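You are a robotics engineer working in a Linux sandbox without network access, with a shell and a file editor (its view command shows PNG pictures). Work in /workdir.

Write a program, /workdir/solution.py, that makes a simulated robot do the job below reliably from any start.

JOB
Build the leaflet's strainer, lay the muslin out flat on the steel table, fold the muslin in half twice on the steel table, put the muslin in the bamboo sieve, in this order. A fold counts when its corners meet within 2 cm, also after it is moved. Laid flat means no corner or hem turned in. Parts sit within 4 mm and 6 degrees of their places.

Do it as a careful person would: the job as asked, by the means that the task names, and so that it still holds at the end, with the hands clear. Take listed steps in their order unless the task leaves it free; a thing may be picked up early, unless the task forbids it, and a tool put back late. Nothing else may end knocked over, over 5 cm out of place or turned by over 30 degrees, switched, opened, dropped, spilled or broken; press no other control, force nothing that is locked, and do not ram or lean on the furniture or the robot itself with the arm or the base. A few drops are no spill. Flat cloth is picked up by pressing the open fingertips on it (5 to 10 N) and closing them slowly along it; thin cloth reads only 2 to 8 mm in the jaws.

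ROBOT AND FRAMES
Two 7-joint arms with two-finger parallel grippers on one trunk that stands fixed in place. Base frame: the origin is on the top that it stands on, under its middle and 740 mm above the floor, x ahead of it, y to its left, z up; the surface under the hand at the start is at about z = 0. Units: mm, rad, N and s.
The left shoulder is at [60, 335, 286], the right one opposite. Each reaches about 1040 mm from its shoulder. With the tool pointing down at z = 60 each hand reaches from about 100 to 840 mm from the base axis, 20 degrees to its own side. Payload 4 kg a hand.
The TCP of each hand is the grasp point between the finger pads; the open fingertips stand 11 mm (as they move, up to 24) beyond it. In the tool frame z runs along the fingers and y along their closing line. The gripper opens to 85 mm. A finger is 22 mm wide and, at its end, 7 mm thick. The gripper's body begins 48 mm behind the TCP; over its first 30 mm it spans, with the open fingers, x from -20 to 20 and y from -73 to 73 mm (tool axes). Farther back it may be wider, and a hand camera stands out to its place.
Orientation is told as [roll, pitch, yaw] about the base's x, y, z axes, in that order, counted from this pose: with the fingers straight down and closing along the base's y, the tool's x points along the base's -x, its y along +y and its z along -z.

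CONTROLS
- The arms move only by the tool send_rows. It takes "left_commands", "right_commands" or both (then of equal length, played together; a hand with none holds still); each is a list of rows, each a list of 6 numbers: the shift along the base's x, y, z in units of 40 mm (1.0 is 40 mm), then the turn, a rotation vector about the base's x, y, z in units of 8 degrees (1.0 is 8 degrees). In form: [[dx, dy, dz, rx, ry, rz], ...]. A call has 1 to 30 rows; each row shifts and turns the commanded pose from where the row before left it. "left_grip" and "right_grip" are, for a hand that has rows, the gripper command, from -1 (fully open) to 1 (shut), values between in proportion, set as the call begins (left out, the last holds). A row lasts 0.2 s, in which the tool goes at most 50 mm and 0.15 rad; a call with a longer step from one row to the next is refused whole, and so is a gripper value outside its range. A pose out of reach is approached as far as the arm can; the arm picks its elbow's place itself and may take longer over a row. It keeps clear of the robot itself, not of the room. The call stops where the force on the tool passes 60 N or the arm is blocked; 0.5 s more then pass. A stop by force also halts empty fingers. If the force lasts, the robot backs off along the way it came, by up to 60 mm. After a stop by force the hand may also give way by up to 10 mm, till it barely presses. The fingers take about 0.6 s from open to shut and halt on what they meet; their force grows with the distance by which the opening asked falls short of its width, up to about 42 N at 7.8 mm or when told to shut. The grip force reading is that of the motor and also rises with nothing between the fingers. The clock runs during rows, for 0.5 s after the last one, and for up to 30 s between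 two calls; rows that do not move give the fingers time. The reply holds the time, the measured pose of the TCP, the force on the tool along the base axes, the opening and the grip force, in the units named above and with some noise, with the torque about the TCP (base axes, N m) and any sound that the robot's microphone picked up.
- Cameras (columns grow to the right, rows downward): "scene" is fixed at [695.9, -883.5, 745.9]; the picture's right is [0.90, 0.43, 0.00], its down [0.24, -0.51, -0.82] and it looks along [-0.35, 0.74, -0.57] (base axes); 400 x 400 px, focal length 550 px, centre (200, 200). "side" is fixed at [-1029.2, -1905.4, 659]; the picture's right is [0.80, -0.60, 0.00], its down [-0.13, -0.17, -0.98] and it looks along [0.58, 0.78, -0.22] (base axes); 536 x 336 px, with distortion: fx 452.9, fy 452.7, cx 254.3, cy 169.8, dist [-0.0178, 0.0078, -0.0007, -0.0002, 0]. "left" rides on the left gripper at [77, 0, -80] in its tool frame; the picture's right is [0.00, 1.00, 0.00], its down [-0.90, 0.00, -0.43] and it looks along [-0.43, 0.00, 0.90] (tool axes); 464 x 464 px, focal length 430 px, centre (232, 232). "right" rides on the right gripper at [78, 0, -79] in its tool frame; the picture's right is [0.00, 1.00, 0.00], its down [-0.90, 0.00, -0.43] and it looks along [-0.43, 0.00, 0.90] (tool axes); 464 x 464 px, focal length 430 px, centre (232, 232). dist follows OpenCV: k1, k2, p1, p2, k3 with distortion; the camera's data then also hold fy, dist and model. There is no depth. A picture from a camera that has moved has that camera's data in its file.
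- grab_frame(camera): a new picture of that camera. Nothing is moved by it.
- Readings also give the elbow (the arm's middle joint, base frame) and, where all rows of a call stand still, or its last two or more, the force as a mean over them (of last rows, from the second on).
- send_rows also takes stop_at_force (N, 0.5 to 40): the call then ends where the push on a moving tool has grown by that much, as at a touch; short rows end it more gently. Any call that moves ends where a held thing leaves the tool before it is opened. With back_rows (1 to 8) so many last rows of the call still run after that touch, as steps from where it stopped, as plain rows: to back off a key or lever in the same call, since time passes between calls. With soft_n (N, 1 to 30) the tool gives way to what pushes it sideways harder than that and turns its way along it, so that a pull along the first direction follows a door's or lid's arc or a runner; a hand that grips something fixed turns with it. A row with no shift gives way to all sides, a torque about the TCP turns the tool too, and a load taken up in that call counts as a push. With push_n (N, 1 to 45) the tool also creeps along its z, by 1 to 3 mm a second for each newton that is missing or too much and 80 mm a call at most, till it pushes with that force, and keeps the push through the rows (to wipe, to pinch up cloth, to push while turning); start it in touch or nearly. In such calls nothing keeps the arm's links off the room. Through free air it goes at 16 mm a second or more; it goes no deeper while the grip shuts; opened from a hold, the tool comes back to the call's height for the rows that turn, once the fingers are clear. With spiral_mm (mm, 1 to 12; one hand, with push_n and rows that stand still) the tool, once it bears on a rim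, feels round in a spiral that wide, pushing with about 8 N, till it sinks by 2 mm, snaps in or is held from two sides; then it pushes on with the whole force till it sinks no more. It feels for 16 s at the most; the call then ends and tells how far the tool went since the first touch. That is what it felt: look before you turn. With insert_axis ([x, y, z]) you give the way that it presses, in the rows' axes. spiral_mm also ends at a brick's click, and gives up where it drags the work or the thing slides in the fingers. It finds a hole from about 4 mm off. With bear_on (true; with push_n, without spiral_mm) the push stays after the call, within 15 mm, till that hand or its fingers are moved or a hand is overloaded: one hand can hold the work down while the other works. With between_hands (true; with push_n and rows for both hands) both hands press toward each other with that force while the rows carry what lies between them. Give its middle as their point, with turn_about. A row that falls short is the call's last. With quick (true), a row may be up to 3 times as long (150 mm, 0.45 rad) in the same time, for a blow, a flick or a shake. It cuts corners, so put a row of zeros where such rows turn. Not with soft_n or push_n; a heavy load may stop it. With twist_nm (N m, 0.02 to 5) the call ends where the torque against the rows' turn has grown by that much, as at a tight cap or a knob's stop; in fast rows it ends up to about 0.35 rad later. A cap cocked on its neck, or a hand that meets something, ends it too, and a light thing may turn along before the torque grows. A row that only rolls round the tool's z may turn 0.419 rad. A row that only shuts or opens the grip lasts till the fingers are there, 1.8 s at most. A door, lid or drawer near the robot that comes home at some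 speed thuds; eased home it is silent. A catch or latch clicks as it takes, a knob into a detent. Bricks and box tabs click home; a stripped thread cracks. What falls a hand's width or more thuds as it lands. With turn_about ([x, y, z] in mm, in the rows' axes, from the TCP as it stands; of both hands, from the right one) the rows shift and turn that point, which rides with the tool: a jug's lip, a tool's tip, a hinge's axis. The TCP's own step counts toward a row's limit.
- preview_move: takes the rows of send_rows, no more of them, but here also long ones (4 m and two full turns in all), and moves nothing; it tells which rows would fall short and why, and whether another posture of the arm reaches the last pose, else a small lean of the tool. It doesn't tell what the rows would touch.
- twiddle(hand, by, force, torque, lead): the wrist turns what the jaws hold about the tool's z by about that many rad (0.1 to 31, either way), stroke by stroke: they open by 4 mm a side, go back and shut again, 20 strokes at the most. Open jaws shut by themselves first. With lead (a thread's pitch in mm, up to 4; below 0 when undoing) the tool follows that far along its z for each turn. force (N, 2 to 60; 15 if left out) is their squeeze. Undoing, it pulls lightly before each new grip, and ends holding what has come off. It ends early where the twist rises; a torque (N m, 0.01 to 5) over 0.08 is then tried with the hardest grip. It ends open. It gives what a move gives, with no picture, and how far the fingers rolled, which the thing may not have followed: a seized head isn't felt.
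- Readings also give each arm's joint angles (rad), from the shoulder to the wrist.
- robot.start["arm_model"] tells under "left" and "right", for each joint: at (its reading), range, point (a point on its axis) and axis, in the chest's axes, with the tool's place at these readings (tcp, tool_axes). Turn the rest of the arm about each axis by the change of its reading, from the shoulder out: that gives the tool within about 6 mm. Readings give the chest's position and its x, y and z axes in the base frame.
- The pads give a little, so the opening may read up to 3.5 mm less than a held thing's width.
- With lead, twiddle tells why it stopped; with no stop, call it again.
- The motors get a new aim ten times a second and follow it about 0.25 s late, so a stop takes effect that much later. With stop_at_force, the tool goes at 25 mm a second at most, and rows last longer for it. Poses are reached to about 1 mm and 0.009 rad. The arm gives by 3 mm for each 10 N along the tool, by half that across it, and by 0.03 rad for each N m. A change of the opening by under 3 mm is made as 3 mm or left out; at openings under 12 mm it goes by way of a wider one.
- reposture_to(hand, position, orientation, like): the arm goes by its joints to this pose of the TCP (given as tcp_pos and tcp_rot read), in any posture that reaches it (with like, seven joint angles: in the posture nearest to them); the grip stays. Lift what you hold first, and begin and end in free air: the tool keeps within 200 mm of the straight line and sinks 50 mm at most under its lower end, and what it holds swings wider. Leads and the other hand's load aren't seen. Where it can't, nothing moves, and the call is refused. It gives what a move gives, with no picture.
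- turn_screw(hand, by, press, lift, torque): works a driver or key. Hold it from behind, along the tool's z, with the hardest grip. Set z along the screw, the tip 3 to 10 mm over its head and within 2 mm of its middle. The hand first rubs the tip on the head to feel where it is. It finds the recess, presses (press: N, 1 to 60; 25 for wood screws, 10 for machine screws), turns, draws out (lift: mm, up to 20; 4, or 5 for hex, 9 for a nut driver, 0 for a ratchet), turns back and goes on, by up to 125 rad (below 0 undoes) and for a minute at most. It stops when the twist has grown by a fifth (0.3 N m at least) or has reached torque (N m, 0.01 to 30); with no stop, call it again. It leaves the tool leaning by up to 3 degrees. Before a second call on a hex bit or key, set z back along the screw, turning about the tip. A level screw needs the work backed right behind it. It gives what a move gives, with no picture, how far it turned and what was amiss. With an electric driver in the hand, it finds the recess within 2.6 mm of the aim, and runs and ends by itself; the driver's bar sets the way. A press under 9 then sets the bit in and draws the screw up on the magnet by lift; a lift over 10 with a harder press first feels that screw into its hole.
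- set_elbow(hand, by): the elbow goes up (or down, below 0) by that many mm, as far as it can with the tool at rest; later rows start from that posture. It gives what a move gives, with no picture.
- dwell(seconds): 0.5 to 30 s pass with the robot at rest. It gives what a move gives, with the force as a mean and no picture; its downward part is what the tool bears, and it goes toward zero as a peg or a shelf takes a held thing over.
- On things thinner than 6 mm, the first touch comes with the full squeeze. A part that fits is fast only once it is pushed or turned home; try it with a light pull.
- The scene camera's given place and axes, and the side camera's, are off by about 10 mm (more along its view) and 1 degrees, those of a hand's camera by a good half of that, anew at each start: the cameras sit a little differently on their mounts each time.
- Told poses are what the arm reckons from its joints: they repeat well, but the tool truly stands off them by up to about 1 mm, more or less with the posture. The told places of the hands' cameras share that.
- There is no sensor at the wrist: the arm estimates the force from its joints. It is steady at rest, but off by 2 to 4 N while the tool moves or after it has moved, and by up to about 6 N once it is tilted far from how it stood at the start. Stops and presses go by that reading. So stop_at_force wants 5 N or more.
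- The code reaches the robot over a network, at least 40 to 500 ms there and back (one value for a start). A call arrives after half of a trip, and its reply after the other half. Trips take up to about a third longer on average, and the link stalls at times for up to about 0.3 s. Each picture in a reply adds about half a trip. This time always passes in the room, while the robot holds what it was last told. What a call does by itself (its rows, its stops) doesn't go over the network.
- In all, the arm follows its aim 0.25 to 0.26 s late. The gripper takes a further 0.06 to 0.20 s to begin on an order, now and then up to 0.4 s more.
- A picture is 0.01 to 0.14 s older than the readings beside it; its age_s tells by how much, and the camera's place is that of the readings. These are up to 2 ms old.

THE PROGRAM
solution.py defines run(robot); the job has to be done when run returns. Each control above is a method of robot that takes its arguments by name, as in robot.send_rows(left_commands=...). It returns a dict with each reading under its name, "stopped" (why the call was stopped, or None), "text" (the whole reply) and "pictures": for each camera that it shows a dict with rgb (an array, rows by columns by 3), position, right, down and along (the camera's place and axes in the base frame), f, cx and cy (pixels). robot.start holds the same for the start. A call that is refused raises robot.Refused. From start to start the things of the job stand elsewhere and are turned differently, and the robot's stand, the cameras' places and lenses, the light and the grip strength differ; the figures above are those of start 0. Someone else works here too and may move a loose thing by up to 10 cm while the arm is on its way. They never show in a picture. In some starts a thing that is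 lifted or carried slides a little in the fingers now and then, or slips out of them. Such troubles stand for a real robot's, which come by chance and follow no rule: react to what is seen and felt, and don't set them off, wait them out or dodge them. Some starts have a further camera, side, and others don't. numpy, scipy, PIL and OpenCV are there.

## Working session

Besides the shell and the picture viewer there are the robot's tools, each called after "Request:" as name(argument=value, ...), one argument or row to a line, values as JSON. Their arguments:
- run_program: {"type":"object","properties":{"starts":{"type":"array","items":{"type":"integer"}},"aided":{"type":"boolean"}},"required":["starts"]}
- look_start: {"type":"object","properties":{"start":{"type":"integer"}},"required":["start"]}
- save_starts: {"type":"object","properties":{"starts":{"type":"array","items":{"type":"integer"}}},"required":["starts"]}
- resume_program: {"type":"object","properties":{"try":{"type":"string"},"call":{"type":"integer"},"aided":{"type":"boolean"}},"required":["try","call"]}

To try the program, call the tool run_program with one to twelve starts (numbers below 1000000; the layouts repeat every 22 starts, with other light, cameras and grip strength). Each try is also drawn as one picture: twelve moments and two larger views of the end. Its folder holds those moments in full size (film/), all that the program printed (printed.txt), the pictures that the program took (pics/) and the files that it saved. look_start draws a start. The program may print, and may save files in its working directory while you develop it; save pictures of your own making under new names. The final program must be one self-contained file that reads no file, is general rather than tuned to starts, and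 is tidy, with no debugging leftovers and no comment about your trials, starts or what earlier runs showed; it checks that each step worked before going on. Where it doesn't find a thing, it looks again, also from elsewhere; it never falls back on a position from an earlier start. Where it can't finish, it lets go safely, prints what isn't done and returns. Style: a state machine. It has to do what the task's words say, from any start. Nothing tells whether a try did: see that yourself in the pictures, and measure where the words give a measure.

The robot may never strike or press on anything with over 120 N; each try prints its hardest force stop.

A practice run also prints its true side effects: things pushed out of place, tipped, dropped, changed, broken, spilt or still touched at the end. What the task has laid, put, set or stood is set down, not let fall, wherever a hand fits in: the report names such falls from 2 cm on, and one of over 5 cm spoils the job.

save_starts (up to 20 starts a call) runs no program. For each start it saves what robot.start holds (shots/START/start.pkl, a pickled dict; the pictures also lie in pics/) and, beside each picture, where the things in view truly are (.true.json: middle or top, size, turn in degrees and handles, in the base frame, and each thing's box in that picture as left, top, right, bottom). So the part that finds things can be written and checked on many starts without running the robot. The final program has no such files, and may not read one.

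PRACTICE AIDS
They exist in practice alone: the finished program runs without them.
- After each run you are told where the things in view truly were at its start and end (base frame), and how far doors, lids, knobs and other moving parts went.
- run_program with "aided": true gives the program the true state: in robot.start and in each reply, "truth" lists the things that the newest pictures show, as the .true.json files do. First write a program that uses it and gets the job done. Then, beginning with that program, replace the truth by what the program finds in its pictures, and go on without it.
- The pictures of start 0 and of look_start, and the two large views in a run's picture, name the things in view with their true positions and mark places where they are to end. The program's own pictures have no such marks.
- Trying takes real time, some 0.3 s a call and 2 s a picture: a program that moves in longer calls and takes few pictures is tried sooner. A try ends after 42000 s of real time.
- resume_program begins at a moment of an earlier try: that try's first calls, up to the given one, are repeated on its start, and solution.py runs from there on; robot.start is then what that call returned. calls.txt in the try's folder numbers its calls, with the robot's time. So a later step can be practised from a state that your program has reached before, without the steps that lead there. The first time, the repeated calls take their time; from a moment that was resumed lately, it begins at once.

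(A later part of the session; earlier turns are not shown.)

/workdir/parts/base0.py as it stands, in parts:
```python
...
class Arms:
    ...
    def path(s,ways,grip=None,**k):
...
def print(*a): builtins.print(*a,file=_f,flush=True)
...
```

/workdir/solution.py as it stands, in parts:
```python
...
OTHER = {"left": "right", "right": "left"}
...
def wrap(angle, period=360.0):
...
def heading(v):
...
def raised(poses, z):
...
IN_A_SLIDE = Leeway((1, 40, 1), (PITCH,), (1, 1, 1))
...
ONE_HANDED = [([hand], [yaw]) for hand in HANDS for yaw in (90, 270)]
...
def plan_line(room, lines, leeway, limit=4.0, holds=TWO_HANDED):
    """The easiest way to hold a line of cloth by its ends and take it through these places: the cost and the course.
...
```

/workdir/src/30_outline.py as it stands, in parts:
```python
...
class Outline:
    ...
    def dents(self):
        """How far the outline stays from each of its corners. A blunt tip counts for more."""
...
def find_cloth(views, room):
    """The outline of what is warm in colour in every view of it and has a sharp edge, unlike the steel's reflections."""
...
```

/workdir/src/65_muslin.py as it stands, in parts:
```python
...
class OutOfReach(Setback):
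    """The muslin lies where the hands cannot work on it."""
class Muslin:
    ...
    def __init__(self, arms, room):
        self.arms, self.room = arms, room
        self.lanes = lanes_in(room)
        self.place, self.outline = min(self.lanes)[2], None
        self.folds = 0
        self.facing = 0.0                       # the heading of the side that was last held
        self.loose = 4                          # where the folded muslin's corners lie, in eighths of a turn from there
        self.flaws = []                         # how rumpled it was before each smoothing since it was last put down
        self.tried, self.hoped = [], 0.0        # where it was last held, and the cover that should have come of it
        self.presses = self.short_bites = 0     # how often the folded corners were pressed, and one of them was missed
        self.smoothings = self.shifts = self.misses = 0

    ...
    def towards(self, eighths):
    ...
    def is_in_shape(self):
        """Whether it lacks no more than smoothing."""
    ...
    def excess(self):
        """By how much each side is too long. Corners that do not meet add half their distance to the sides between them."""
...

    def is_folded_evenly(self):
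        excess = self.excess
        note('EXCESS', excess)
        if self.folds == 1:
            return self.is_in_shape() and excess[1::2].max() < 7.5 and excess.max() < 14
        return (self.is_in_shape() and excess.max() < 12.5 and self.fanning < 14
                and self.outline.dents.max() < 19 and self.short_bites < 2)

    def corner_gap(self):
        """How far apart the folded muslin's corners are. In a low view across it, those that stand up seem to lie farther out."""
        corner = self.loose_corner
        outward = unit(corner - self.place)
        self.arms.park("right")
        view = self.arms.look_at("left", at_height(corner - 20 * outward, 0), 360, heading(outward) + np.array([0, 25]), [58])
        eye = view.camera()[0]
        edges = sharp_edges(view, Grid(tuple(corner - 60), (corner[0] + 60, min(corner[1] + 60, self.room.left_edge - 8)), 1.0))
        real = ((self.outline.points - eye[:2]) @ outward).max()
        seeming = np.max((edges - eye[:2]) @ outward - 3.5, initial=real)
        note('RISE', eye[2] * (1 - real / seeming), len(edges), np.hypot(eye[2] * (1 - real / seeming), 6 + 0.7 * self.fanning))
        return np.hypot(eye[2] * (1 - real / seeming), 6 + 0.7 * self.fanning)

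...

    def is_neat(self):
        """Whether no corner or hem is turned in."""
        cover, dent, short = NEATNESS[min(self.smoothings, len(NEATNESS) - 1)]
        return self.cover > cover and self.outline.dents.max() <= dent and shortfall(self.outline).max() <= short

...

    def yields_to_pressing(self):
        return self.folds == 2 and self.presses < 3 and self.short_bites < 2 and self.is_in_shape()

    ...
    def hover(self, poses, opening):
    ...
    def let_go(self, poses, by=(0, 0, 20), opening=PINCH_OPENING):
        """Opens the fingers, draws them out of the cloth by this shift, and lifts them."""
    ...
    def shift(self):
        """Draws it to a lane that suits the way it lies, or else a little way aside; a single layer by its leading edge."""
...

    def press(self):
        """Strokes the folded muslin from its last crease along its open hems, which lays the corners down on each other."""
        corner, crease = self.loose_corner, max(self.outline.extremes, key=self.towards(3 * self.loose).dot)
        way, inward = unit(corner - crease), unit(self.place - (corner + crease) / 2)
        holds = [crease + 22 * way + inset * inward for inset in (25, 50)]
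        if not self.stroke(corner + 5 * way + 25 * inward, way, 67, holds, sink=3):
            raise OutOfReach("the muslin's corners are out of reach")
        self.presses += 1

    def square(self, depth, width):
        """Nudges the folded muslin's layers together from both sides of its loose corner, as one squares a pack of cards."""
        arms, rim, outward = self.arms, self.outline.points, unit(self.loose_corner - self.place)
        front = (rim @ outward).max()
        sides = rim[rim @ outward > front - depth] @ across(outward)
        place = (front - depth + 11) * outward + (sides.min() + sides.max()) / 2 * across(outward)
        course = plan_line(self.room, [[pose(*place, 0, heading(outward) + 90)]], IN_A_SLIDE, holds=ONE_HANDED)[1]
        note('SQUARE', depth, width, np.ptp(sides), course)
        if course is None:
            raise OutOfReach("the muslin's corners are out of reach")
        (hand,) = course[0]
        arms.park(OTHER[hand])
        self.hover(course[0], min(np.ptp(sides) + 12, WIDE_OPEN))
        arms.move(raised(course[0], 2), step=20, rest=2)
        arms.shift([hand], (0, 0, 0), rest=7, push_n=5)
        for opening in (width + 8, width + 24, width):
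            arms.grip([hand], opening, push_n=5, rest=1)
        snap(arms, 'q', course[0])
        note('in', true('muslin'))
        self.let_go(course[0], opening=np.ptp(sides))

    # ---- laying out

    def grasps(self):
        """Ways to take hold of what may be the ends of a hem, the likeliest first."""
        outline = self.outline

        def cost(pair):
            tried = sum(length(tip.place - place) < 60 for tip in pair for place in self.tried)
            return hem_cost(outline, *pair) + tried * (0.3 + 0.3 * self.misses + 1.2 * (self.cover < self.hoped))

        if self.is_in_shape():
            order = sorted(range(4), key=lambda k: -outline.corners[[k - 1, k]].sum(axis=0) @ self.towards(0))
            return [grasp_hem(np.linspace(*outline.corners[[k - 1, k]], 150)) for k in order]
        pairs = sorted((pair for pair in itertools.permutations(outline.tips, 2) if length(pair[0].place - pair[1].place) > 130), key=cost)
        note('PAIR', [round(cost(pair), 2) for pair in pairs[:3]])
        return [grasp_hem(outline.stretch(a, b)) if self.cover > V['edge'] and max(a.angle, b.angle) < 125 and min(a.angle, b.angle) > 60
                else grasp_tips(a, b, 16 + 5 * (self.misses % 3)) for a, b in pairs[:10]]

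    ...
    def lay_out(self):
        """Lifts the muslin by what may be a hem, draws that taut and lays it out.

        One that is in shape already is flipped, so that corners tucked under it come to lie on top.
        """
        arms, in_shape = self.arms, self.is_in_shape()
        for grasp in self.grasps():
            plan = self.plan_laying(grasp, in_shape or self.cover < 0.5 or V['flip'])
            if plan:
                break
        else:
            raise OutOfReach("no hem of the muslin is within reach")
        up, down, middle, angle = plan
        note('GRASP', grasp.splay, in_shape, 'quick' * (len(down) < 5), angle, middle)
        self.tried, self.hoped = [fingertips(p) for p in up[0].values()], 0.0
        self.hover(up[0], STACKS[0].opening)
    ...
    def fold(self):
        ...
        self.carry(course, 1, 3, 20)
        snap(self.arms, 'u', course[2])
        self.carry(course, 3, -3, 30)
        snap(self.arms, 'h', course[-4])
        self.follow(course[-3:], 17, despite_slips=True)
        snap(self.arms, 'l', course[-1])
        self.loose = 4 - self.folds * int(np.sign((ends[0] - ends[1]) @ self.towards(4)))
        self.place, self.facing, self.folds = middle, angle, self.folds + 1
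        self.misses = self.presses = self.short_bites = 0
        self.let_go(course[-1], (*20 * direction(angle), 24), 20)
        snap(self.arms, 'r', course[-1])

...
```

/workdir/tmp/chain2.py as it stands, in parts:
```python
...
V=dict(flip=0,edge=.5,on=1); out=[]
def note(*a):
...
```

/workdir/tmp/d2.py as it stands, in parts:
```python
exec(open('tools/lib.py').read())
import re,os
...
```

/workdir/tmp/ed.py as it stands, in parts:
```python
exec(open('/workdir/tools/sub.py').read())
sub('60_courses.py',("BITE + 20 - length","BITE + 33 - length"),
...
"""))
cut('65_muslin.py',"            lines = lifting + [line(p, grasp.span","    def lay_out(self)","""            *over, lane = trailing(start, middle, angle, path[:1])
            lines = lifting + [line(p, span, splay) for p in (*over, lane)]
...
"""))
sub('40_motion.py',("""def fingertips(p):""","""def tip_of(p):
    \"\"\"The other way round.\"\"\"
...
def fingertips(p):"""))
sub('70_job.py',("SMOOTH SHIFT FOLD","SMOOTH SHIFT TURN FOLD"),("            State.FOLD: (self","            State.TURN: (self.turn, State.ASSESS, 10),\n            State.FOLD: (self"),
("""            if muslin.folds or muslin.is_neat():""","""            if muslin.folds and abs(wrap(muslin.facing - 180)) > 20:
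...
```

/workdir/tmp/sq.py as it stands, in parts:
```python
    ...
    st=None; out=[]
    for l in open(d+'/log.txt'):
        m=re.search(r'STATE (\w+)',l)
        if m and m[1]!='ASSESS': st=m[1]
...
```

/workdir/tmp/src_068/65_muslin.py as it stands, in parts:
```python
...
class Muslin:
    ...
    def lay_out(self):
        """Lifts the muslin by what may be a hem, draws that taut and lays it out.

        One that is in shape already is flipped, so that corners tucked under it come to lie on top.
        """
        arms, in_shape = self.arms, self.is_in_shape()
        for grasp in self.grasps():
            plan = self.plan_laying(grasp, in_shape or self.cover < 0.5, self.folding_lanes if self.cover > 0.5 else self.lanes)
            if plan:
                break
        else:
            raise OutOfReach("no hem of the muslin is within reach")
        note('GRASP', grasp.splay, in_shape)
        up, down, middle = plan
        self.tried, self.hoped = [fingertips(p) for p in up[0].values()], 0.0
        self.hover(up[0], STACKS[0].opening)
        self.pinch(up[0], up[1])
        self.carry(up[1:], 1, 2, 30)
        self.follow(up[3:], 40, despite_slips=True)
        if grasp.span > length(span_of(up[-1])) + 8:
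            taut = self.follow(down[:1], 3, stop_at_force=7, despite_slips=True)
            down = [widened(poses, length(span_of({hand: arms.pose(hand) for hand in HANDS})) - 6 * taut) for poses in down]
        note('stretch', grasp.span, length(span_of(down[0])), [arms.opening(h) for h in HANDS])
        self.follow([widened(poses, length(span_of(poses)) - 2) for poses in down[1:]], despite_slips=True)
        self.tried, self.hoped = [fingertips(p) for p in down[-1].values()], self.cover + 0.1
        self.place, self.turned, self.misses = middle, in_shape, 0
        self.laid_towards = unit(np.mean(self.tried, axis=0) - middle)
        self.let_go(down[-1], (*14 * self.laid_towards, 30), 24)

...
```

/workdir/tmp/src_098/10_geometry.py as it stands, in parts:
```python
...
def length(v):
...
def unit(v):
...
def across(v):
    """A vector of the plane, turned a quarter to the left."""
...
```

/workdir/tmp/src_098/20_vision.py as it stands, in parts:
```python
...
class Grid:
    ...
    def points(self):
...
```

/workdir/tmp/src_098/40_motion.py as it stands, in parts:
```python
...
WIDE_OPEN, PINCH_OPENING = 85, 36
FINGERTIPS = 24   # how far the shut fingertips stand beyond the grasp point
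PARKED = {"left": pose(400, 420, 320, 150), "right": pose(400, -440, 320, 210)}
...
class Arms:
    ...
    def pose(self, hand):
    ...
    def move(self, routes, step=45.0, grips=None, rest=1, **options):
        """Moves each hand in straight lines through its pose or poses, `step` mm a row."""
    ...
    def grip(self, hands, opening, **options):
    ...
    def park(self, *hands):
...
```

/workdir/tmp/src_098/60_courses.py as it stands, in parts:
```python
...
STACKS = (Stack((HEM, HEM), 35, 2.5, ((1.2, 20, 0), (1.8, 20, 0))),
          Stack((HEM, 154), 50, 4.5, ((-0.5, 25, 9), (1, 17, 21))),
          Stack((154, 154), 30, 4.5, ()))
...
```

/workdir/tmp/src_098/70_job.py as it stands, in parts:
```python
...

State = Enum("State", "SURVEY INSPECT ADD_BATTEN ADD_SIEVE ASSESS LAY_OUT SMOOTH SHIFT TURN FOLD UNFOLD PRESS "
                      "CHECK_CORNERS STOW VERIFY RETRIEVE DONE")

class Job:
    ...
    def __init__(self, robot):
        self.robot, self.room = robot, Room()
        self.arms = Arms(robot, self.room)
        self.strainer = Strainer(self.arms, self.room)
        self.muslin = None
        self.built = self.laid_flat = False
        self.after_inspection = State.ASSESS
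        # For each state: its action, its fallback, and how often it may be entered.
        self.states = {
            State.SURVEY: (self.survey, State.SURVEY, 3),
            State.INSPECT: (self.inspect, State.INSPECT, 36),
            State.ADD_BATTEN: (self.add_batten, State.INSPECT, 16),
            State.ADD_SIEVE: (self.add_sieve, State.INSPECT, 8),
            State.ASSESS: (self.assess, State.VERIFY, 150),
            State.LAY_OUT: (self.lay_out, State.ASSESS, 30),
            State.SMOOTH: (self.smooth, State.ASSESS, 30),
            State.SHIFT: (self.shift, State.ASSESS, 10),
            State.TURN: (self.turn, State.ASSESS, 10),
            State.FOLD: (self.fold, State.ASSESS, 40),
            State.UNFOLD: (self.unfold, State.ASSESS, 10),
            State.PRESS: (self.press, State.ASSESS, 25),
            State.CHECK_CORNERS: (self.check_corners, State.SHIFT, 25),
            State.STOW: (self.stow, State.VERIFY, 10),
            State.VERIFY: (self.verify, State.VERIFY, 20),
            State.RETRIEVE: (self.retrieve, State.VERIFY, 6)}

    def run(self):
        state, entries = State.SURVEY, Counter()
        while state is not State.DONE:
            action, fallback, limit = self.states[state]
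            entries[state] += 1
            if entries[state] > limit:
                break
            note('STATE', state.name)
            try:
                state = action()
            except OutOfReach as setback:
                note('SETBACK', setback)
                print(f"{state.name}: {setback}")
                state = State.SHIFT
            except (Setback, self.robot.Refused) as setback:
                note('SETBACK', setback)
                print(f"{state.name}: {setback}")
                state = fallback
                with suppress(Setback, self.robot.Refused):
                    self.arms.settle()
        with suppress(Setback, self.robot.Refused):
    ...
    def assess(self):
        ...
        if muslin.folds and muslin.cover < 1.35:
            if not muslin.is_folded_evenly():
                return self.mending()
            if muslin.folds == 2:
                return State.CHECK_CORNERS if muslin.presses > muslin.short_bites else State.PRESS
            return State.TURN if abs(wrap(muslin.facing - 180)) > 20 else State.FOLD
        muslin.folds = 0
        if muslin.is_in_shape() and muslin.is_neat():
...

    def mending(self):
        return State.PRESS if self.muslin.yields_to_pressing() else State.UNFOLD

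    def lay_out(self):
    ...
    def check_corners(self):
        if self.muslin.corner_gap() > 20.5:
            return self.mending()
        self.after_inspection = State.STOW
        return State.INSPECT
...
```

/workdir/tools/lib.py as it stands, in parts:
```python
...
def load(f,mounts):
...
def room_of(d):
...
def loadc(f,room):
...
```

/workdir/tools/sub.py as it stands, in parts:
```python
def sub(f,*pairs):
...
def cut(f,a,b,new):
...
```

```bash
cd /workdir && cat > tmp/j3.py <<'E'
exec(open('tools/lib.py').read())
import re,os,ast
rows=[]
cache='tmp/j3.pk'; C=pickle.load(open(cache,'rb')) if os.path.exists(cache) else {}
for d in sorted(sum([glob.glob('runs/'+a+'*') for a in sys.argv[1:]],[])):
    if d not in C:
        C[d]=[]; st=None; last=None
        for l in open(d+'/log.txt'):
            m=re.search(r'STATE (\w+)',l)
            if m and m[1] not in('ASSESS','CHECK_CORNERS'): st=m[1]
            m=re.match(r'\[(\d+) .*LOOK (\d+) ([\d.]+) .*?\[\((\[\[.*?\]\])',l)
            if m and .2<float(m[3])<.3 and st=='PRESS':
                room=room_of(d); n=int(m[1]); fs=[f for f in sorted(glob.glob(d+'/p*.pkl'),key=lambda f:int(f.split('/p')[-1][:-4])) if int(f.split('/p')[-1][:-4])<=n][-int(m[2]):]
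                o=find_cloth([loadc(f,room) for f in fs],room); T=np.array(ast.literal_eval(m[4]),float)
                e=o.extremes; ex=length(np.roll(e,-1,0)-e)-np.tile(STACKS[2].size,2); pr=ex+np.roll(ex,1); fan=pr-np.roll(pr,2)/2
                k=length(e-T[:,:2].mean(0)).argmin(); u=unit(e[k]-o.middle); bl=2*(e[k]@u-(o.points@u).max())
                fr=(o.points@u).max(); w=[np.ptp(o.points[o.points@u>fr-q]@across(u))-2*q for q in (10,20,30)]
                last=dict(d=d[5:],n=n,ex=ex.max(),fan=fan.max(),fk=fan[k],bl=bl,w=w,dent=o.dents.max(),rise=-1,t2=max(length(a[:2]-b[:2]) for a,b in itertools.combinations(T,2)),t3=max(length(a-b) for a,b in itertools.combinations(T,2)),r=np.ptp(T[:,:2]@u),t=np.ptp(T[:,:2]@across(u)),z=np.ptp(T[:,2]),end=-1)
                C[d].append(last)
            m=re.search(r'RISE ([\d.]+)',l)
            if m and last: last['rise']=float(m[1])
            m=re.search(r'END \(.*, (\d+)\]\)\]',l)
            if m and last and last['end']<0: last['end']=int(m[1])
    rows+=C[d]
pickle.dump(C,open(cache,'wb'))
for r in sorted(rows,key=lambda r:r['fan']):
    if r['r']<28: print('%s@%d ex%3.0f fan%3.0f fk%3.0f bl%3.0f w%s dent%3.0f rise%3.0f | r%3.0f t%3.0f z%3.0f  %2.0f/%2.0f end %d %s'%(r['d'].replace('_start','.'),r['n'],r['ex'],r['fan'],r['fk'],r['bl'],' '.join('%2.0f'%x for x in r['w']),r['dent'],r['rise'],r['r'],r['t'],r['z'],r['t2'],r['t3'],r['end'],'***'*bool(r['t3']>19.5 or r['end']>20)))
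E
python3 tmp/j3.py 097 098 099
```

```text
099.229@240 ex  0 fan  1 fk  1 bl  5 w 0  6  6 dent  8 rise 11 | r  2 t  5 z  9   5/10 end 13 
099.229@215 ex  0 fan  2 fk  1 bl  5 w 2  4  5 dent  9 rise 12 | r  2 t  5 z 10   5/11 end -1 
099.238@333 ex  2 fan  3 fk  1 bl 11 w 8  5  5 dent 11 rise 16 | r  3 t 11 z 12  12/17 end 16 
099.238@309 ex  4 fan  4 fk  4 bl 12 w 8  7  4 dent 12 rise 15 | r  2 t 12 z 10  12/16 end -1 
098.230@298 ex  3 fan  4 fk  1 bl  8 w 6  9 11 dent 10 rise 12 | r  6 t  9 z 13  11/15 end 14 
098.237@273 ex  3 fan  4 fk  2 bl  3 w 1  3  5 dent 10 rise 10 | r  4 t  3 z  8   5/ 8 end 9 
098.235@258 ex  5 fan  5 fk -2 bl  8 w 7  5  6 dent 10 rise 13 | r 15 t 14 z  9  20/21 end 21 ***
098.226@271 ex  7 fan  6 fk  5 bl  7 w 3  7  7 dent 10 rise 11 | r  2 t  5 z 12   5/12 end 17 
098.233@378 ex  5 fan  7 fk  5 bl  2 w 2  1 -1 dent 10 rise  9 | r  6 t  6 z  9   8/11 end 11 
097.222@442 ex  5 fan  7 fk  7 bl 11 w 9 10 10 dent 11 rise  6 | r  7 t  9 z  6  11/11 end 14 
097.221@332 ex  4 fan  7 fk -0 bl  5 w 3 -0  1 dent 10 rise 12 | r 10 t  6 z 15  10/16 end 17 
097.225@452 ex  8 fan  8 fk  8 bl  9 w 6  6  6 dent 21 rise -1 | r  5 t 10 z  6  11/11 end -1 
098.234@260 ex  7 fan  8 fk  8 bl 13 w11  6  8 dent 12 rise  9 | r  6 t 15 z 10  15/17 end 15 
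097.225@436 ex  7 fan  8 fk  8 bl 10 w 9  5  6 dent 21 rise -1 | r  7 t 11 z  6  12/12 end -1 
099.243@259 ex  7 fan  9 fk  7 bl 10 w 3  2  4 dent 11 rise  9 | r  4 t 11 z 10  11/15 end 17 
097.225@444 ex  8 fan  9 fk  9 bl 10 w 7  6  6 dent 21 rise -1 | r  5 t 10 z  6  11/11 end -1 
099.246@264 ex  8 fan  9 fk  8 bl  6 w 0 -3  2 dent 10 rise  9 | r  6 t  6 z 10   7/11 end 12 
097.214@528 ex  5 fan 10 fk  4 bl  5 w 1  2  4 dent 15 rise 11 | r  6 t  4 z 12   7/13 end 16 
097.223@230 ex  8 fan 10 fk 10 bl 13 w10 10 10 dent 13 rise  0 | r  6 t 15 z  4  15/15 end 12 
099.246@240 ex 10 fan 11 fk  9 bl  3 w-2  1  2 dent 12 rise  8 | r  7 t  7 z 11  10/15 end -1 
097.215@478 ex  8 fan 11 fk 11 bl 14 w13 12  7 dent 14 rise  5 | r  6 t 18 z  8  19/20 end 23 ***
099.243@235 ex  8 fan 11 fk  6 bl  9 w 3  1  1 dent 11 rise  6 | r  4 t 12 z  8  12/14 end -1 
097.224@194 ex 10 fan 12 fk 12 bl 15 w11 14 10 dent 14 rise 10 | r  4 t 15 z 11  16/18 end 22 ***
099.240@263 ex 12 fan 12 fk 12 bl  9 w 7  7  8 dent 11 rise  6 | r  6 t 12 z  4  14/14 end -1 
099.242@318 ex 12 fan 12 fk 12 bl 25 w21 21 20 dent 20 rise 10 | r 13 t 34 z  9  35/35 end -1 ***
098.231@320 ex  7 fan 12 fk 12 bl  7 w 5  1  0 dent 16 rise  8 | r 10 t  4 z  9  10/11 end 14 
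097.219@636 ex 11 fan 13 fk 13 bl  4 w-0 -1  3 dent 13 rise  5 | r 14 t  4 z  9  15/15 end 16 
099.240@287 ex 12 fan 13 fk 13 bl 11 w 9  9  8 dent 12 rise  7 | r  6 t 14 z  3  15/15 end 15 
097.215@226 ex  7 fan 13 fk 13 bl  5 w 3  5  4 dent 11 rise  4 | r  5 t  4 z  6   5/ 8 end 25 ***
097.225@645 ex 10 fan 13 fk 13 bl 15 w11  9  8 dent 13 rise  8 | r  5 t 24 z  9  24/26 end 22 ***
097.220@651 ex  6 fan 14 fk 14 bl 14 w13 11 10 dent 14 rise  7 | r  4 t 11 z  3  11/11 end 10 
097.216@312 ex  7 fan 14 fk 14 bl 15 w12 11  8 dent 15 rise -1 | r 10 t 22 z 13  22/24 end -1 ***
097.216@320 ex  8 fan 15 fk 15 bl 14 w12 11 11 dent 17 rise -1 | r 11 t 23 z 12  23/26 end -1 ***
099.242@294 ex 13 fan 15 fk 15 bl 28 w18 31 26 dent 20 rise 10 | r 12 t 42 z 10  44/45 end -1 ***
098.232@338 ex 10 fan 15 fk 15 bl 17 w15 12  8 dent 15 rise 11 | r  8 t 16 z 13  16/20 end 17 ***
097.216@463 ex 11 fan 15 fk 15 bl 23 w22 20 17 dent 17 rise -1 | r  8 t 32 z 13  32/33 end -1 ***
097.216@328 ex  9 fan 15 fk 15 bl 14 w11 12  8 dent 17 rise -1 | r 11 t 22 z 12  22/25 end -1 ***
097.216@471 ex 12 fan 16 fk 16 bl 23 w23 20 17 dent 17 rise -1 | r  7 t 33 z 13  33/33 end -1 ***
097.220@402 ex 11 fan 17 fk 17 bl 18 w16 16 15 dent 16 rise -1 | r  6 t 16 z  9  16/18 end -1 
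097.220@394 ex 11 fan 17 fk 17 bl 18 w15 13 15 dent 15 rise -1 | r  5 t 16 z  9  16/18 end -1 
097.213@391 ex 14 fan 17 fk 17 bl 21 w19 22 18 dent 19 rise -1 | r  8 t 25 z 13  26/27 end -1 ***
097.220@410 ex 11 fan 17 fk 17 bl 18 w16 11 13 dent 15 rise -1 | r  7 t 16 z  8  16/17 end -1 
097.216@455 ex 12 fan 18 fk 18 bl 27 w26 23 20 dent 19 rise -1 | r  6 t 32 z 13  32/33 end -1 ***
097.213@375 ex 13 fan 18 fk 18 bl 22 w20 20 21 dent 20 rise -1 | r  7 t 25 z 13  26/27 end -1 ***
098.227@405 ex 23 fan 18 fk 18 bl 18 w 1 17 16 dent 19 rise  7 | r 21 t 37 z 12  42/43 end -1 ***
099.245@289 ex 14 fan 18 fk 18 bl 24 w19 17 15 dent 21 rise  5 | r  4 t 22 z  5  22/22 end 24 ***
099.245@265 ex 15 fan 18 fk 18 bl 26 w23 21 22 dent 23 rise  6 | r  3 t 28 z  6  28/28 end -1 ***
098.228@369 ex 12 fan 19 fk 19 bl 17 w15 19 16 dent 17 rise  8 | r  7 t 18 z  8  19/19 end 18 
097.222@296 ex 15 fan 20 fk 20 bl 18 w16 14 13 dent 17 rise -1 | r  7 t 20 z  4  20/20 end -1 ***
097.213@383 ex 15 fan 20 fk 20 bl 21 w19 20 18 dent 19 rise -1 | r  8 t 26 z 14  27/28 end -1 ***
097.222@288 ex 15 fan 21 fk 21 bl 19 w14 15 14 dent 17 rise -1 | r  8 t 22 z  5  22/23 end -1 ***
097.222@304 ex 15 fan 21 fk 21 bl 19 w16 13 10 dent 18 rise -1 | r  5 t 20 z  4  21/21 end -1 ***
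097.219@317 ex 14 fan 23 fk 23 bl 24 w20 19 16 dent 21 rise -1 | r  7 t 25 z  9  26/26 end -1 ***
097.219@325 ex 15 fan 24 fk 24 bl 22 w19 19 16 dent 19 rise -1 | r  5 t 25 z  8  26/26 end -1 ***
097.217@430 ex 14 fan 25 fk 25 bl 24 w24 22 21 dent 20 rise -1 | r  4 t 29 z  9  29/30 end -1 ***
097.217@414 ex 15 fan 25 fk 25 bl 24 w23 20 19 dent 21 rise -1 | r  5 t 29 z  9  29/31 end -1 ***
098.236@242 ex 12 fan 25 fk 25 bl 14 w 5  9  8 dent 13 rise  5 | r 10 t 29 z  5  29/30 end 30 ***
097.217@422 ex 15 fan 25 fk 25 bl 25 w22 22 20 dent 21 rise -1 | r  5 t 30 z  9  30/31 end -1 ***
097.219@333 ex 16 fan 27 fk 27 bl 25 w21 19 16 dent 21 rise -1 | r  6 t 26 z  5  26/26 end -1 ***
097.217@631 ex 21 fan 30 fk 30 bl 18 w16 14 13 dent 22 rise -1 | r 18 t 19 z  7  22/23 end -1 ***
097.217@623 ex 22 fan 33 fk 33 bl 17 w16 13 12 dent 23 rise -1 | r 19 t 20 z  7  22/23 end -1 ***
097.217@615 ex 22 fan 33 fk 33 bl 18 w15 13 12 dent 22 rise -1 | r 18 t 18 z  7  22/23 end -1 ***
097.220@234 ex 25 fan 35 fk 35 bl 37 w33 32 28 dent 29 rise -1 | r  9 t 43 z  7  44/45 end -1 ***
```

```bash
cd /workdir && cat src/10_geometry.py src/60_courses.py; cat tools/sub.py
```

```text
"""Builds the strainer, spreads the muslin, folds it twice and lays it in the sieve.

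Lengths are in mm and angles in degrees, in the base frame. A pose is an array
[x, y, z, yaw, pitch, roll]; for a thing, x, y, z is the middle of its underside.
"""
import copy
import itertools
import re
from collections import Counter
from contextlib import suppress
from dataclasses import dataclass, field
from enum import Enum
from functools import cached_property
from typing import Callable

import cv2
import numpy as np
from scipy.ndimage import gaussian_filter1d
from scipy.optimize import least_squares
from scipy.signal import find_peaks
from scipy.spatial.transform import Rotation

HANDS = ("left", "right")
OTHER = {"left": "right", "right": "left"}
SIDE = {"left": 1, "right": -1}
YAW, PITCH, ROLL = 3, 4, 5


class Setback(Exception):
    """A step did not work, but may be tried again."""


# ---------------------------------------------------------------- geometry

def pose(x=0.0, y=0.0, z=0.0, yaw=0.0, pitch=0.0, roll=0.0):
    return np.array([x, y, z, yaw, pitch, roll], float)


def axes_of(p):
    """The rotation matrix of a pose."""
    (cy, cp, cr), (sy, sp, sr) = np.cos(np.radians(p[3:])), np.sin(np.radians(p[3:]))
    return np.array([[cy * cp, cy * sp * sr - sy * cr, cy * sp * cr + sy * sr],
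                     [sy * cp, sy * sp * sr + cy * cr, sy * sp * cr - cy * sr],
                     [-sp, cp * sr, cp * cr]])


def to_base(p, points):
    return np.asarray(points, float) @ axes_of(p).T + p[:3]


def to_local(p, points):
    return (np.asarray(points, float) - p[:3]) @ axes_of(p)


def pose_from(place, axes, yaw_near):
    roll, pitch, yaw = Rotation.from_matrix(axes).as_euler("xyz", degrees=True)
    return pose(*place, yaw_near + wrap(yaw - yaw_near), pitch, roll)


def placed(frame, local):
    """A pose that is given in this frame, in the base frame."""
    return pose_from(to_base(frame, local[:3]), axes_of(frame) @ axes_of(local), frame[3] + local[3])


def seen_from(frame, p):
    """A pose that is given in the base frame, in this frame."""
    return pose_from(to_local(frame, p[:3]), axes_of(frame).T @ axes_of(p), p[3] - frame[3])


def wrap(angle, period=360.0):
    return (angle + period / 2) % period - period / 2


def length(v):
    return np.linalg.norm(v, axis=-1)


def unit(v):
    v = np.asarray(v, float)
    return v / (length(v)[..., None] + 1e-9)


def heading(v):
    return np.degrees(np.arctan2(v[1], v[0]))


def direction(angle):
    return np.array([np.cos(np.radians(angle)), np.sin(np.radians(angle))])


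def across(v):
    """A vector of the plane, turned a quarter to the left."""
    return np.stack([-v[..., 1], v[..., 0]], axis=-1)


def at_height(points, z):
    points = np.asarray(points, float)[..., :2]
    return np.concatenate([points, np.broadcast_to(z, points.shape[:-1])[..., None]], axis=-1)


def box_corners(box):
    return np.array(list(itertools.product(*box)), float)


def between(a, b, count):
    """So many evenly spaced poses after a, up to b."""
    return a + np.multiply.outer(np.arange(1, count + 1) / count, b - a)


# ---------------------------------------------------------------- courses for the muslin

HEM = 315   # the muslin's side

# The fingertips' way down with hanging cloth: how far beyond the middle of its place, how high, and how far pointing back.
TRAILING = ((-234, 330, 0), (-69, 150, 0), (92, 34, 20), (136, 8, 20))
LAYING = ((-230, 330, 45), (-230, 250, 45), (-150, 185, 38), (-69, 120, 30), (92, 34, 20), (136, 8, 20))
UNFURLING = ((-110, 420, 45), (-110, 350, 45), (0, 190, 35), (175, 34, 20), (215, 8, 20))
DRAPING = ((-170, 175, 45), (-170, 85, 45), (-65, 40, 35), (70, 8, 28))

# The folded muslin's corners are slid over the table's edge and taken there by their faces, with a level hand.
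OVERHANG, BITE = 44, 31
FOUR_LAYERS = 2.5   # the least that they read between the fingers
# The fingertips' way up from there, and their way down along a diagonal of the sieve, going backwards.
LIFTING = ((0, -6, -90), (4, 25, -65), (25, 90, -35), (70, 170, -15), (100, 250, 0))
STOWING = ((104, 245, -20), (99, 185, -20), (34, 140, -25), (-31, 75, -30), (-58, 34, -33))


@dataclass(frozen=True)
class Stack:
    """How to handle the muslin with so many layers."""
    size: tuple
    opening: float   # of the fingers before a pinch
    skim: float      # the height at which a fingertip passes just over it
    pinches: tuple   # at each end of a crease: how far ahead of it, how far inside the edge, and how far leaning out


STACKS = (Stack((HEM, HEM), 35, 2.5, ((1.2, 20, 0), (1.8, 20, 0))),
          Stack((HEM, 154), 50, 4.5, ((-0.5, 25, 9), (1, 17, 21))),
          Stack((154, 154), 30, 4.5, ()))
PROPPED = 5.8   # the opening from which shut fingers stand on a ridge of cloth


def span_of(poses):
    """From the right hand's fingertips to the left hand's."""
    return fingertips(poses["left"]) - fingertips(poses["right"])


def widened(poses, span):
    """The two hands' poses, with their fingertips so far apart."""
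    way = span_of(poses)
    return {hand: p + pose(*SIDE[hand] * unit(way) * (span - length(way)) / 2) for hand, p in poses.items()}


def raised(poses, z):
    return {hand: p + pose(z=z) for hand, p in poses.items()}


@dataclass(frozen=True)
class Leeway:
    """How freely the hands may lean from their ideal poses."""
    give: tuple = (45, 45, 35)         # the yaw, pitch and roll that cost as much as a pose at the limit
    first: tuple = (YAW, PITCH, ROLL)  # the angles that may change at the first pose
    then: tuple = None                 # the give after that, if the hands should keep to their first lean


AT_A_TIP = Leeway(first=(YAW, PITCH))
AT_AN_EDGE = Leeway((22, 40, 35), (PITCH,))
IN_A_FOLD = Leeway((22, 40, 35), (PITCH,), (8, 12, 22))
IN_A_STROKE = Leeway((45, 25, 35))
IN_A_SLIDE = Leeway((1, 40, 1), (PITCH,), (1, 1, 1))
HELD_FLAT = Leeway((8, 8, 30), ())


def plan_course(room, stations, limit=np.inf, leeway=Leeway()):
    """Leans the hands to suit, at each of these poses of their fingertips. Gives the cost and the hands' poses."""
    def leaning(station, leans):
        return {hand: holding(tip + lean) for (hand, tip), lean in zip(station.items(), leans)}

    hands = list(stations[0])
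    leans = usual = np.zeros((len(hands), 6))
    give, worst, course = leeway.give, 0.0, []
    for station in stations:
        suited = [station] + stations[-1:] * bool(leeway.then and not course)

        def cost(leans, before=leans):
            return (max(awkwardness(room, leaning(each, leans)) for each in suited)
                    + ((np.vstack([leans - usual, leans - before])[:, 3:] / give) ** 2).sum() / 3)

        changes = [way * change.reshape(-1, 6) for j, change in enumerate(np.eye(leans.size)) for way in (6, -6)
                   if j % 6 in ((YAW, PITCH, ROLL) if course else leeway.first)]
        least, improving = cost(leans), True
        while improving and least > 0.02:
            improving = False
            for change in changes:
                if (value := cost(leans + change)) < least - 0.003:
                    least, leans, improving = value, leans + change, True
        if len(suited) > 1:
            usual, give = leans, leeway.then
        course.append(leaning(station, leans))
        on_the_way = zip(*(between(course[-2:][0][hand], course[-1][hand], 4) for hand in hands))
        worst = max(worst, least, *(awkwardness(room, dict(zip(hands, pair))) for pair in on_the_way))
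        if worst > limit:
            return np.inf, None
    return worst, course


# Which hand takes the left end of a line of cloth, and how each is turned to it.
TWO_HANDED = list(itertools.product((HANDS, HANDS[::-1]), itertools.product((90, 270), repeat=2)))
ONE_HANDED = [([hand], [yaw]) for hand in HANDS for yaw in (90, 270)]


def line(middle, span, splay=0.0):
    """The poses of the left and the right end of a line that lies across this pose, each so far turned outward."""
    return [placed(middle, pose(0, side * span / 2, 0, side * splay)) for side in (1, -1)]


def plan_line(room, lines, leeway, limit=4.0, holds=TWO_HANDED):
    """The easiest way to hold a line of cloth by its ends and take it through these places: the cost and the course.

    Each place is given as the poses of the line's left and right end.
    """
    best = np.inf, None
    for hold in holds:
        stations = [{} for _ in lines]
        for ends, hand, yaw in zip(zip(*lines), *hold):
            tips = [placed(end, pose(yaw=yaw)) for end in ends]
            for station, tip in zip(stations, tips):
                station[hand] = tip + unwound(hand, tips[0]) - tips[0]
        cost, course = plan_course(room, stations, min(limit, best[0]), leeway)
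        if course:
            best = cost, course
    return best


def edge_pose(left, right):
    """The pose midway between two points that has them to its left and its right."""
    return pose(*(left + right)[:2] / 2, 0, heading(left - right) - 90)


@dataclass
class Grasp:
    """Two places for pinching the muslin, in anticlockwise order, each as a pose that points out of the cloth."""
    places: list
    splay: float   # how far they are turned away from each other once the hem between them is straight
    span: float    # how far apart they are then

    @property
    def leeway(self):
        return AT_A_TIP if self.splay else AT_AN_EDGE


def grasp_tips(a, b, inset):
    return Grasp([pose(*tip.place - inset * tip.outward, 0, heading(tip.outward)) for tip in (a, b)], 45, HEM - 28)


def grasp_hem(points):
    """Pinches square on a hem that runs through these points, near its ends."""
    inset, depth, lean, places = 28, 8.5, 2, []
    for run, side in ((points, -1), (points[::-1], 1)):
        near, place, far = (run[(length(run - run[0]) > inset + more).argmax()] for more in (-10, 0, 25))
        outward = side * across(unit(far - near))
        places.append(pose(*place - depth * outward, 0, heading(outward), lean))
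    return Grasp(places, 0, HEM - 2 * inset)


def creases_of(outline, folds):
    """The ends of the lines that halve the cloth. Where it lies skewed, they are turned to share out the miss."""
    corners = outline.corners if folds else outline.extremes
    halves = (corners + np.roll(corners, -1, axis=0)) / 2
    for k in range(0, 4, 1 + folds):
        way = unit(halves[k - 1] - halves[k - 3])
        skew = (halves[k] - halves[k - 2]) @ way
        yield halves[[k, k - 2]] - np.outer((1, -1), 0.15 * skew * way)


def slide_to(room, outline, outward, places, cost=lambda place: 0):
    """The way of the cloth's middle to where it has room to turn this side to the left, and on to the best of these places."""
    start, turn = pose(*outline.middle, 0, heading(outward)), wrap(90 - heading(outward))
    rim = to_local(start, at_height(outline.points, 5))
    goal = min((pose(*place, 0, start[YAW] + turn) for place in places),
               key=lambda p: cost(p[:2]) + max(0, 1 - room.distances(to_base(p, rim)).min() / 45))
    swept = np.vstack([to_base(pose(yaw=start[YAW] + share * turn), rim[::6]) for share in np.linspace(0, 1, 13)])
    swept = cv2.convexHull(np.float32(swept[:, :2]))[:, 0]
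    swept = np.vstack(between(swept, np.roll(swept, 1, axis=0), 5))
    hubs = Grid((200, 0), (480, room.left_edge), 10).points.reshape(-1, 2)
    free = room.distances(at_height(hubs[:, None] + swept, 5).reshape(-1, 3)).reshape(len(hubs), -1).min(axis=1)
    free = np.minimum(free, room.left_edge + 30 - hubs[:, 1] - swept[:, 1].max())
    hub = hubs[(np.minimum(free, 35) - (length(hubs - goal[:2]) + length(hubs - start[:2])) / 20).argmax()]
    return [start, pose(*hub, 0, start[YAW]), pose(*hub, 0, goal[YAW]), goal]


def slide_to_edge(room, outline, corner):
    """The way to where this corner juts over the table's edge."""
    y = room.left_edge + OVERHANG - length(corner - outline.middle)
    return slide_to(room, outline, corner - outline.middle, [(x, y) for x in (360, 340, 320, 300)])


def slide_to_hands(room, outline, outward):
    """The way to where the hands can come close together on the doubled cloth."""
    def cost(place):
        ends = {"left": pose(53, 0, 0, 180, -9), "right": pose(-60, 0, 0, 360, -21)}
        return awkwardness(room, {hand: holding(pose(*place) + end) for hand, end in ends.items()}) + length(place - [360, 200]) / 1000

    return slide_to(room, outline, outward, Grid((260, 160), (390, room.left_edge - 185), 20).points.reshape(-1, 2), cost)


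def along(frame, path):
    """The poses of a path that is given by distance ahead, height and tilt."""
    return [placed(frame, pose(ahead, 0, z)) + pose(pitch=tilt) for ahead, z, tilt in path]


def plan_stowing(room, corner, sieve):
    """The course for lifting the muslin by this corner and laying it along a diagonal of the sieve."""
    up = along(pose(corner[0], corner[1] - BITE, 0, -90), LIFTING)
    down = along(pose(*sieve[:2], sieve[2] + 4, wrap(sieve[YAW], 90) - 45), STOWING)
    path = [*up, *between(up[-1] + pose(z=80), down[0], 4), *down[1:]]
    return plan_line(room.without(PAN, BATTEN, SIEVE), [[p] for p in path], HELD_FLAT, holds=ONE_HANDED[:2])[1]


def trailing(start, middle, angle, path):
    """The way of a line of cloth up till it hangs free, over to a lane and down into it."""
    lane = pose(*middle, 0, start[YAW] + wrap(angle - start[YAW]))
    down = along(lane, path)
    up = start + pose(z=down[0][2])
    return [up, *between(up, down[0], 1 + int(abs(lane[YAW] - start[YAW]) / 35)), *down[1:]]


def lanes_in(room):
    """For each direction of laying, the cost and the best place for the muslin's middle."""
    middles, half = Grid((220, -60), (460, 300), 10).points.reshape(-1, 2), HEM / 2
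    rim = half * np.array([p for p in itertools.product(np.linspace(-1, 1, 9), repeat=2) if 1 in np.abs(p)])
    corners = half * box_corners([(-1, 1)] * 2)
    lanes = []
    for angle in range(0, 360, 15):
        def laid(points):
            return middles[:, None] + points @ axes_of(pose(yaw=angle))[:2, :2].T

        def free(points, z):
            return room.distances(at_height(laid(points), z).reshape(-1, 3)).reshape(len(middles), -1)

        needs = ((free(rim, 10), 55, 45), (free(corners, 10), 70, 45), (free(rim, 160), 110, 55),
                 (free(rim - [90, 0], 10), 25, 65), (room.left_edge - laid(corners)[..., 1], 50, 35),
                 (length(laid(corners) - SHOULDER["left"][:2]), 230, 90))
        costs = sum((np.maximum(margin - distances.min(axis=1), 0) / scale) ** 2 for distances, margin, scale in needs)
        costs += (length(middles - [360, 0]) / 900) ** 2
        lanes.append((costs.min(), angle, middles[costs.argmin()], TRAILING))
    for x in range(270, 381, 20):
        middle = np.array([x, room.left_edge - 200])
        free = room.distances(at_height(middle + rim, 10)).min()
        if free > 12:
            lanes.append((abs(x - 301) / 1e5 - 1.5 + (max(0, 55 - free) / 45) ** 2, 270, middle, LAYING))
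    return lanes


def shortfall(outline):
    """By how much each of the outline's sides is too short."""
    return np.maximum(HEM - outline.sides, 0)


def strokes_for(outline, diagonal):
    """Strokes (end, direction, length) out to each corner that is turned in or too near its neighbour."""
    corners, missing = outline.corners, shortfall(outline)
    for k, dent in enumerate(outline.dents):
        hems, strokes = unit(corners[k] - corners[[(k + 1) % 4, k - 1]]), []
        for hem, other, short in zip(hems, hems[::-1], missing[[k, k - 1]]):
            if short > 16 or dent > 12 and not diagonal:
                strokes.append((corners[k] - max(14, dent) * other + (15 + short) * hem, hem, min(2 * (dent + short) + 55, 150)))
        if diagonal and dent > 12:
            yield corners[k] + 8 * hems.sum(axis=0), unit(hems.sum(axis=0)), np.clip(2 * dent + 50, 75, 150)
        yield from strokes


def holds_for(corners, start, outward):
    """The best places for holding the cloth with these corners down against a stroke from this start."""
    places = (start - back * outward + side * aside * across(outward)
              for aside in (0, 40, 70, 100) for back in (140, 180, 110, 85, 60, 35) for side in (1, -1)[:1 + bool(aside)]
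              if np.hypot(back, aside) > 80)
    return [place for place in places if cv2.pointPolygonTest(np.float32(corners), place.tolist(), True) > 20][:5]


def hem_cost(outline, a, b):
    """Low where the outline between two tips looks like a whole hem between two corners."""
    span = length(b.place - a.place)
    bulge = (outline.stretch(a, b) - a.place) @ -across(unit(b.place - a.place))
    return (max(HEM - 10 - span, 4 * (span - HEM - 5), 0) / 100 + bulge.max() / 30 - bulge.min() / 100
            + sum(max(tip.angle - 92, (tip.angle - 92) / 6) for tip in (a, b)) / 40)
def sub(f,*pairs):
    f='/workdir/src/'+f; s=open(f).read()
    for a,b in pairs:
        assert s.count(a)==1,(f,s.count(a),a)
        s=s.replace(a,b)
    open(f,'w').write(s)
def cut(f,a,b,new):
    f='/workdir/src/'+f; s=open(f).read(); i=s.index(a); j=s.index(b,i) if b else len(s); open(f,'w').write(s[:i]+new+s[j:])
```

```bash
cd /workdir && cat > tmp/e.py <<'E'
exec(open('/workdir/tools/sub.py').read())
sub('65_muslin.py',
("self.cover > V['edge']","self.cover > 0.5"),(" or V['flip']",""),
("        self.presses = self.short_bites = 0     # how often the folded corners were pressed, and one of them was missed\n",
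 "        self.squarings = self.presses = 0       # how often its corners were squared and pressed since the last fold\n"
 "        self.short_bites = 0                    # how often the fingers have missed one of them\n"),
("    def yields_to_pressing(self):\n        return self.folds == 2 and self.presses < 3 and self.short_bites < 2 and self.is_in_shape()",
 "    def yields_to_squaring(self):\n        return self.squarings < 3 and self.short_bites < 2 and self.unevenness < 35 - 9 * self.squarings"),
("        self.misses = self.presses = self.short_bites = 0\n","        self.misses = self.squarings = self.presses = self.short_bites = 0\n"))
cut('65_muslin.py',"    def is_folded_evenly(self):","    def corner_gap(self):",'''    @property
    def loose_corner(self):
        return max(self.outline.extremes, key=self.towards(self.loose).dot)

    @property
    def unevenness(self):
        """The worst sign that the twice folded muslin's corners do not meet. Side by side, they make a blunt tip."""
        bluntness = 2 * ((self.loose_corner - self.outline.points) @ unit(self.loose_corner - self.place)).min()
        note('EXCESS', self.excess, self.fanning, bluntness)
        return max(self.excess.max(), self.fanning, bluntness)

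    def is_halved(self):
        note('EXCESS', self.excess)
        return self.excess[1::2].max() < 7.5 and self.excess.max() < 14

    def is_quartered(self):
        """Whether all four corners meet. A second squaring costs little, so the first has to do better."""
        return (self.unevenness < (13 if self.squarings > 1 else 10) and self.outline.dents.max() < 22
                and self.short_bites < 2 and self.corner_gap() < 20)

''')
sub('65_muslin.py',("""    @property
    def loose_corner(self):
        return max(self.outline.extremes, key=self.towards(self.loose).dot)

    def is_neat""","    def is_neat"))
s=open('/workdir/src/65_muslin.py').read()
i=s.index("    def square(self, depth, width):"); j=s.index("    # ---- laying out")
s=s[:i]+s[j:]
s=s.replace("    def press(self):",'''    def square(self):
        """Pats the folded muslin's layers together from both sides of its loose corner, as one squares a pack of cards."""
        arms, rim, outward = self.arms, self.outline.points, unit(self.loose_corner - self.place)
        front = (rim @ outward).max()
        sides = rim[rim @ outward > front - FINGER_WIDTH] @ across(outward)
        place = (front - FINGER_WIDTH / 2) * outward + (sides.min() + sides.max()) / 2 * across(outward)
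        course = plan_line(self.room, [[pose(*place, 0, heading(outward) + 90)]], IN_A_SLIDE, holds=ONE_HANDED)[1]
        note('SQUARE', np.ptp(sides), course)
        if course is None:
            raise OutOfReach("the muslin's corners are out of reach")
        (hand,) = course[0]
        arms.park(OTHER[hand])
        self.hover(course[0], min(np.ptp(sides) + 12, WIDE_OPEN))
        arms.move(raised(course[0], 2), step=20, rest=2)
        arms.shift([hand], (0, 0, 0), rest=7, push_n=5)
        for opening in (22, 38, 13):
            arms.grip([hand], opening, push_n=5, rest=1)
        self.let_go(course[0], opening=2 * FINGER_WIDTH)
        self.squarings += 1

    def press(self):''')
open('/workdir/src/65_muslin.py','w').write(s)
sub('40_motion.py',("FINGERTIPS = 24 ","FINGER_WIDTH = 22\nFINGERTIPS = 24 "))
sub('70_job.py',('''FOLD UNFOLD PRESS "
                      "CHECK''','''FOLD UNFOLD "
                      "SQUARE PRESS CHECK'''),
("            State.PRESS: (","            State.SQUARE: (self.square, State.ASSESS, 25),\n            State.PRESS: ("),
("State.ASSESS: (self.assess, State.VERIFY, 150)","State.ASSESS: (self.assess, State.VERIFY, 180)"),
("""            if not muslin.is_folded_evenly():
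                return self.mending()
            if muslin.folds == 2:
                return State.CHECK_CORNERS if muslin.presses > muslin.short_bites else State.PRESS
            return State.TURN if abs(wrap(muslin.facing - 180)) > 20 else State.FOLD
""","""            return self.assess_fold()
"""),
("""    def mending(self):
        return State.PRESS if self.muslin.yields_to_pressing() else State.UNFOLD
""","""    def assess_fold(self):
        muslin = self.muslin
        if not muslin.is_in_shape() or muslin.folds == 1 and not muslin.is_halved():
            return State.UNFOLD
        if muslin.folds == 1:
            return State.TURN if abs(wrap(muslin.facing - 180)) > 20 else State.FOLD
        if muslin.presses < muslin.squarings:
            return State.PRESS
        return State.CHECK_CORNERS if muslin.squarings > muslin.short_bites else State.SQUARE
"""),
("    def press(self):","    def square(self):\n        self.muslin.square()\n        return State.ASSESS\n\n    def press(self):"),
("""        if self.muslin.corner_gap() > 20.5:
            return self.mending()
""","""        if not self.muslin.is_quartered():
            return State.SQUARE if self.muslin.yields_to_squaring() else State.UNFOLD
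"""),
("except (Setback, self.robot.Refused) as setback:","except (Setback, self.robot.Refused, cv2.error) as setback:"))
E
python3 tmp/e.py; cat > tools/final.sh <<'E'
#!/bin/bash
cd /workdir; cat src/[1-7]*.py | grep -Ev '^\s*(note|snap|rel|keep)\(' > solution.py; python3 -c "import solution"; python3 -m pyflakes solution.py 2>/dev/null; grep -nE "\b(note|snap|rel|keep|true)\(|V\[" solution.py; wc solution.py
E
chmod +x tools/final.sh; tools/final.sh; cat tmp/chain2.py | head -60
```

```text
  2180  12926 107263 solution.py
__name__='x'
exec(open('/workdir/tmp/lay.py').read())
V=dict(flip=0,edge=.5,on=1); out=[]
def note(*a):
    if a[0] in('FOLD',): out.append(f'F{a[2]:.2f}')
    if a[0] in('SLIDE','UNFOLD'): out.append(f'{a[0][0]}{a[1]:.2f}')
true=lambda n:0
def snap(*a): pass
def rect(c,size,yaw=0):
    K=np.array([(-1,-1),(1,-1),(1,1),(-1,1),(-1,-1)])*np.array(size)/2
    P=np.vstack([between(a,b,int(length(b-a)/2)) for a,b in zip(K,K[1:])])
    return Outline(np.float32(to_base(pose(*c,0,yaw),at_height(P,0))[:,:2]),[])
class FA(Arms):
    def __init__(s,room): s.room=room; s.P=dict(PARKED); s.readings={'stopped':None}
    def pose(s,h): return s.P[h].copy()
    def opening(s,h): return 2
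    def force(s,h): return np.zeros(3)
    def play(s,paths,*a,**k): s.P.update({h:p[-1] for h,p in paths.items()}); return False
    def travel(s,goals,opening=None): s.move(s.route(goals,opening))
    def look(s,h): return None
def put(M,size,yaw=1): M.outline=rect(M.place,size,yaw); out.append(str(M.place.round().astype(int).tolist()))
if len(sys.argv)>1:
  for k in eval(sys.argv[1]):
    room=rooms[k]; M=Muslin(FA(room),room); M.check_edges=lambda *a:None; out=[]; t=time.time(); M.facing=270
    try:
        put(M,(312,312)); M.fold(); put(M,(312,155)); M.turn(); put(M,(155,312)); M.fold(); put(M,(155,155))
        M.square(26,30); M.press(); corner=M.loose_corner; path=slide_to_edge(room,M.outline,corner)
        out.append('stow' if plan_stowing(room,to_base(path[-1],to_local(path[0],at_height(corner,0))),room.things[2].pose) else 'NOSTOW')
        M.look=lambda:setattr(M,'place',path[-1][:2]-[0,8]); FA.opening=lambda s,h:3; M.stow(room.things[2])
    except Setback as e: out.append(str(e))
    print(k,*out,round(time.time()-t),flush=True)
```

```bash
cd /workdir && sed -i 's/M.square(26,30)/M.square()/' tmp/chain2.py && timeout 500 python3 tmp/chain2.py "1,20,5" ; cp solution.py tmp/final_v1.py; df -h /workdir | tail -1
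```

```text
1 [290, 299] F1.97 [370, 374] S0.11 [380, 260] F0.45 [370, 374] stow S0.00 8
20 [250, 140] F1.25 [310, 275] S0.00 [380, 200] F0.92 [310, 275] stow S0.02 9
5 [310, 248] F0.32 [400, 323] S0.00 [360, 160] F0.29 [400, 323] stow S0.00 4
/dev/vda        252G   20G   62G  25% /
```

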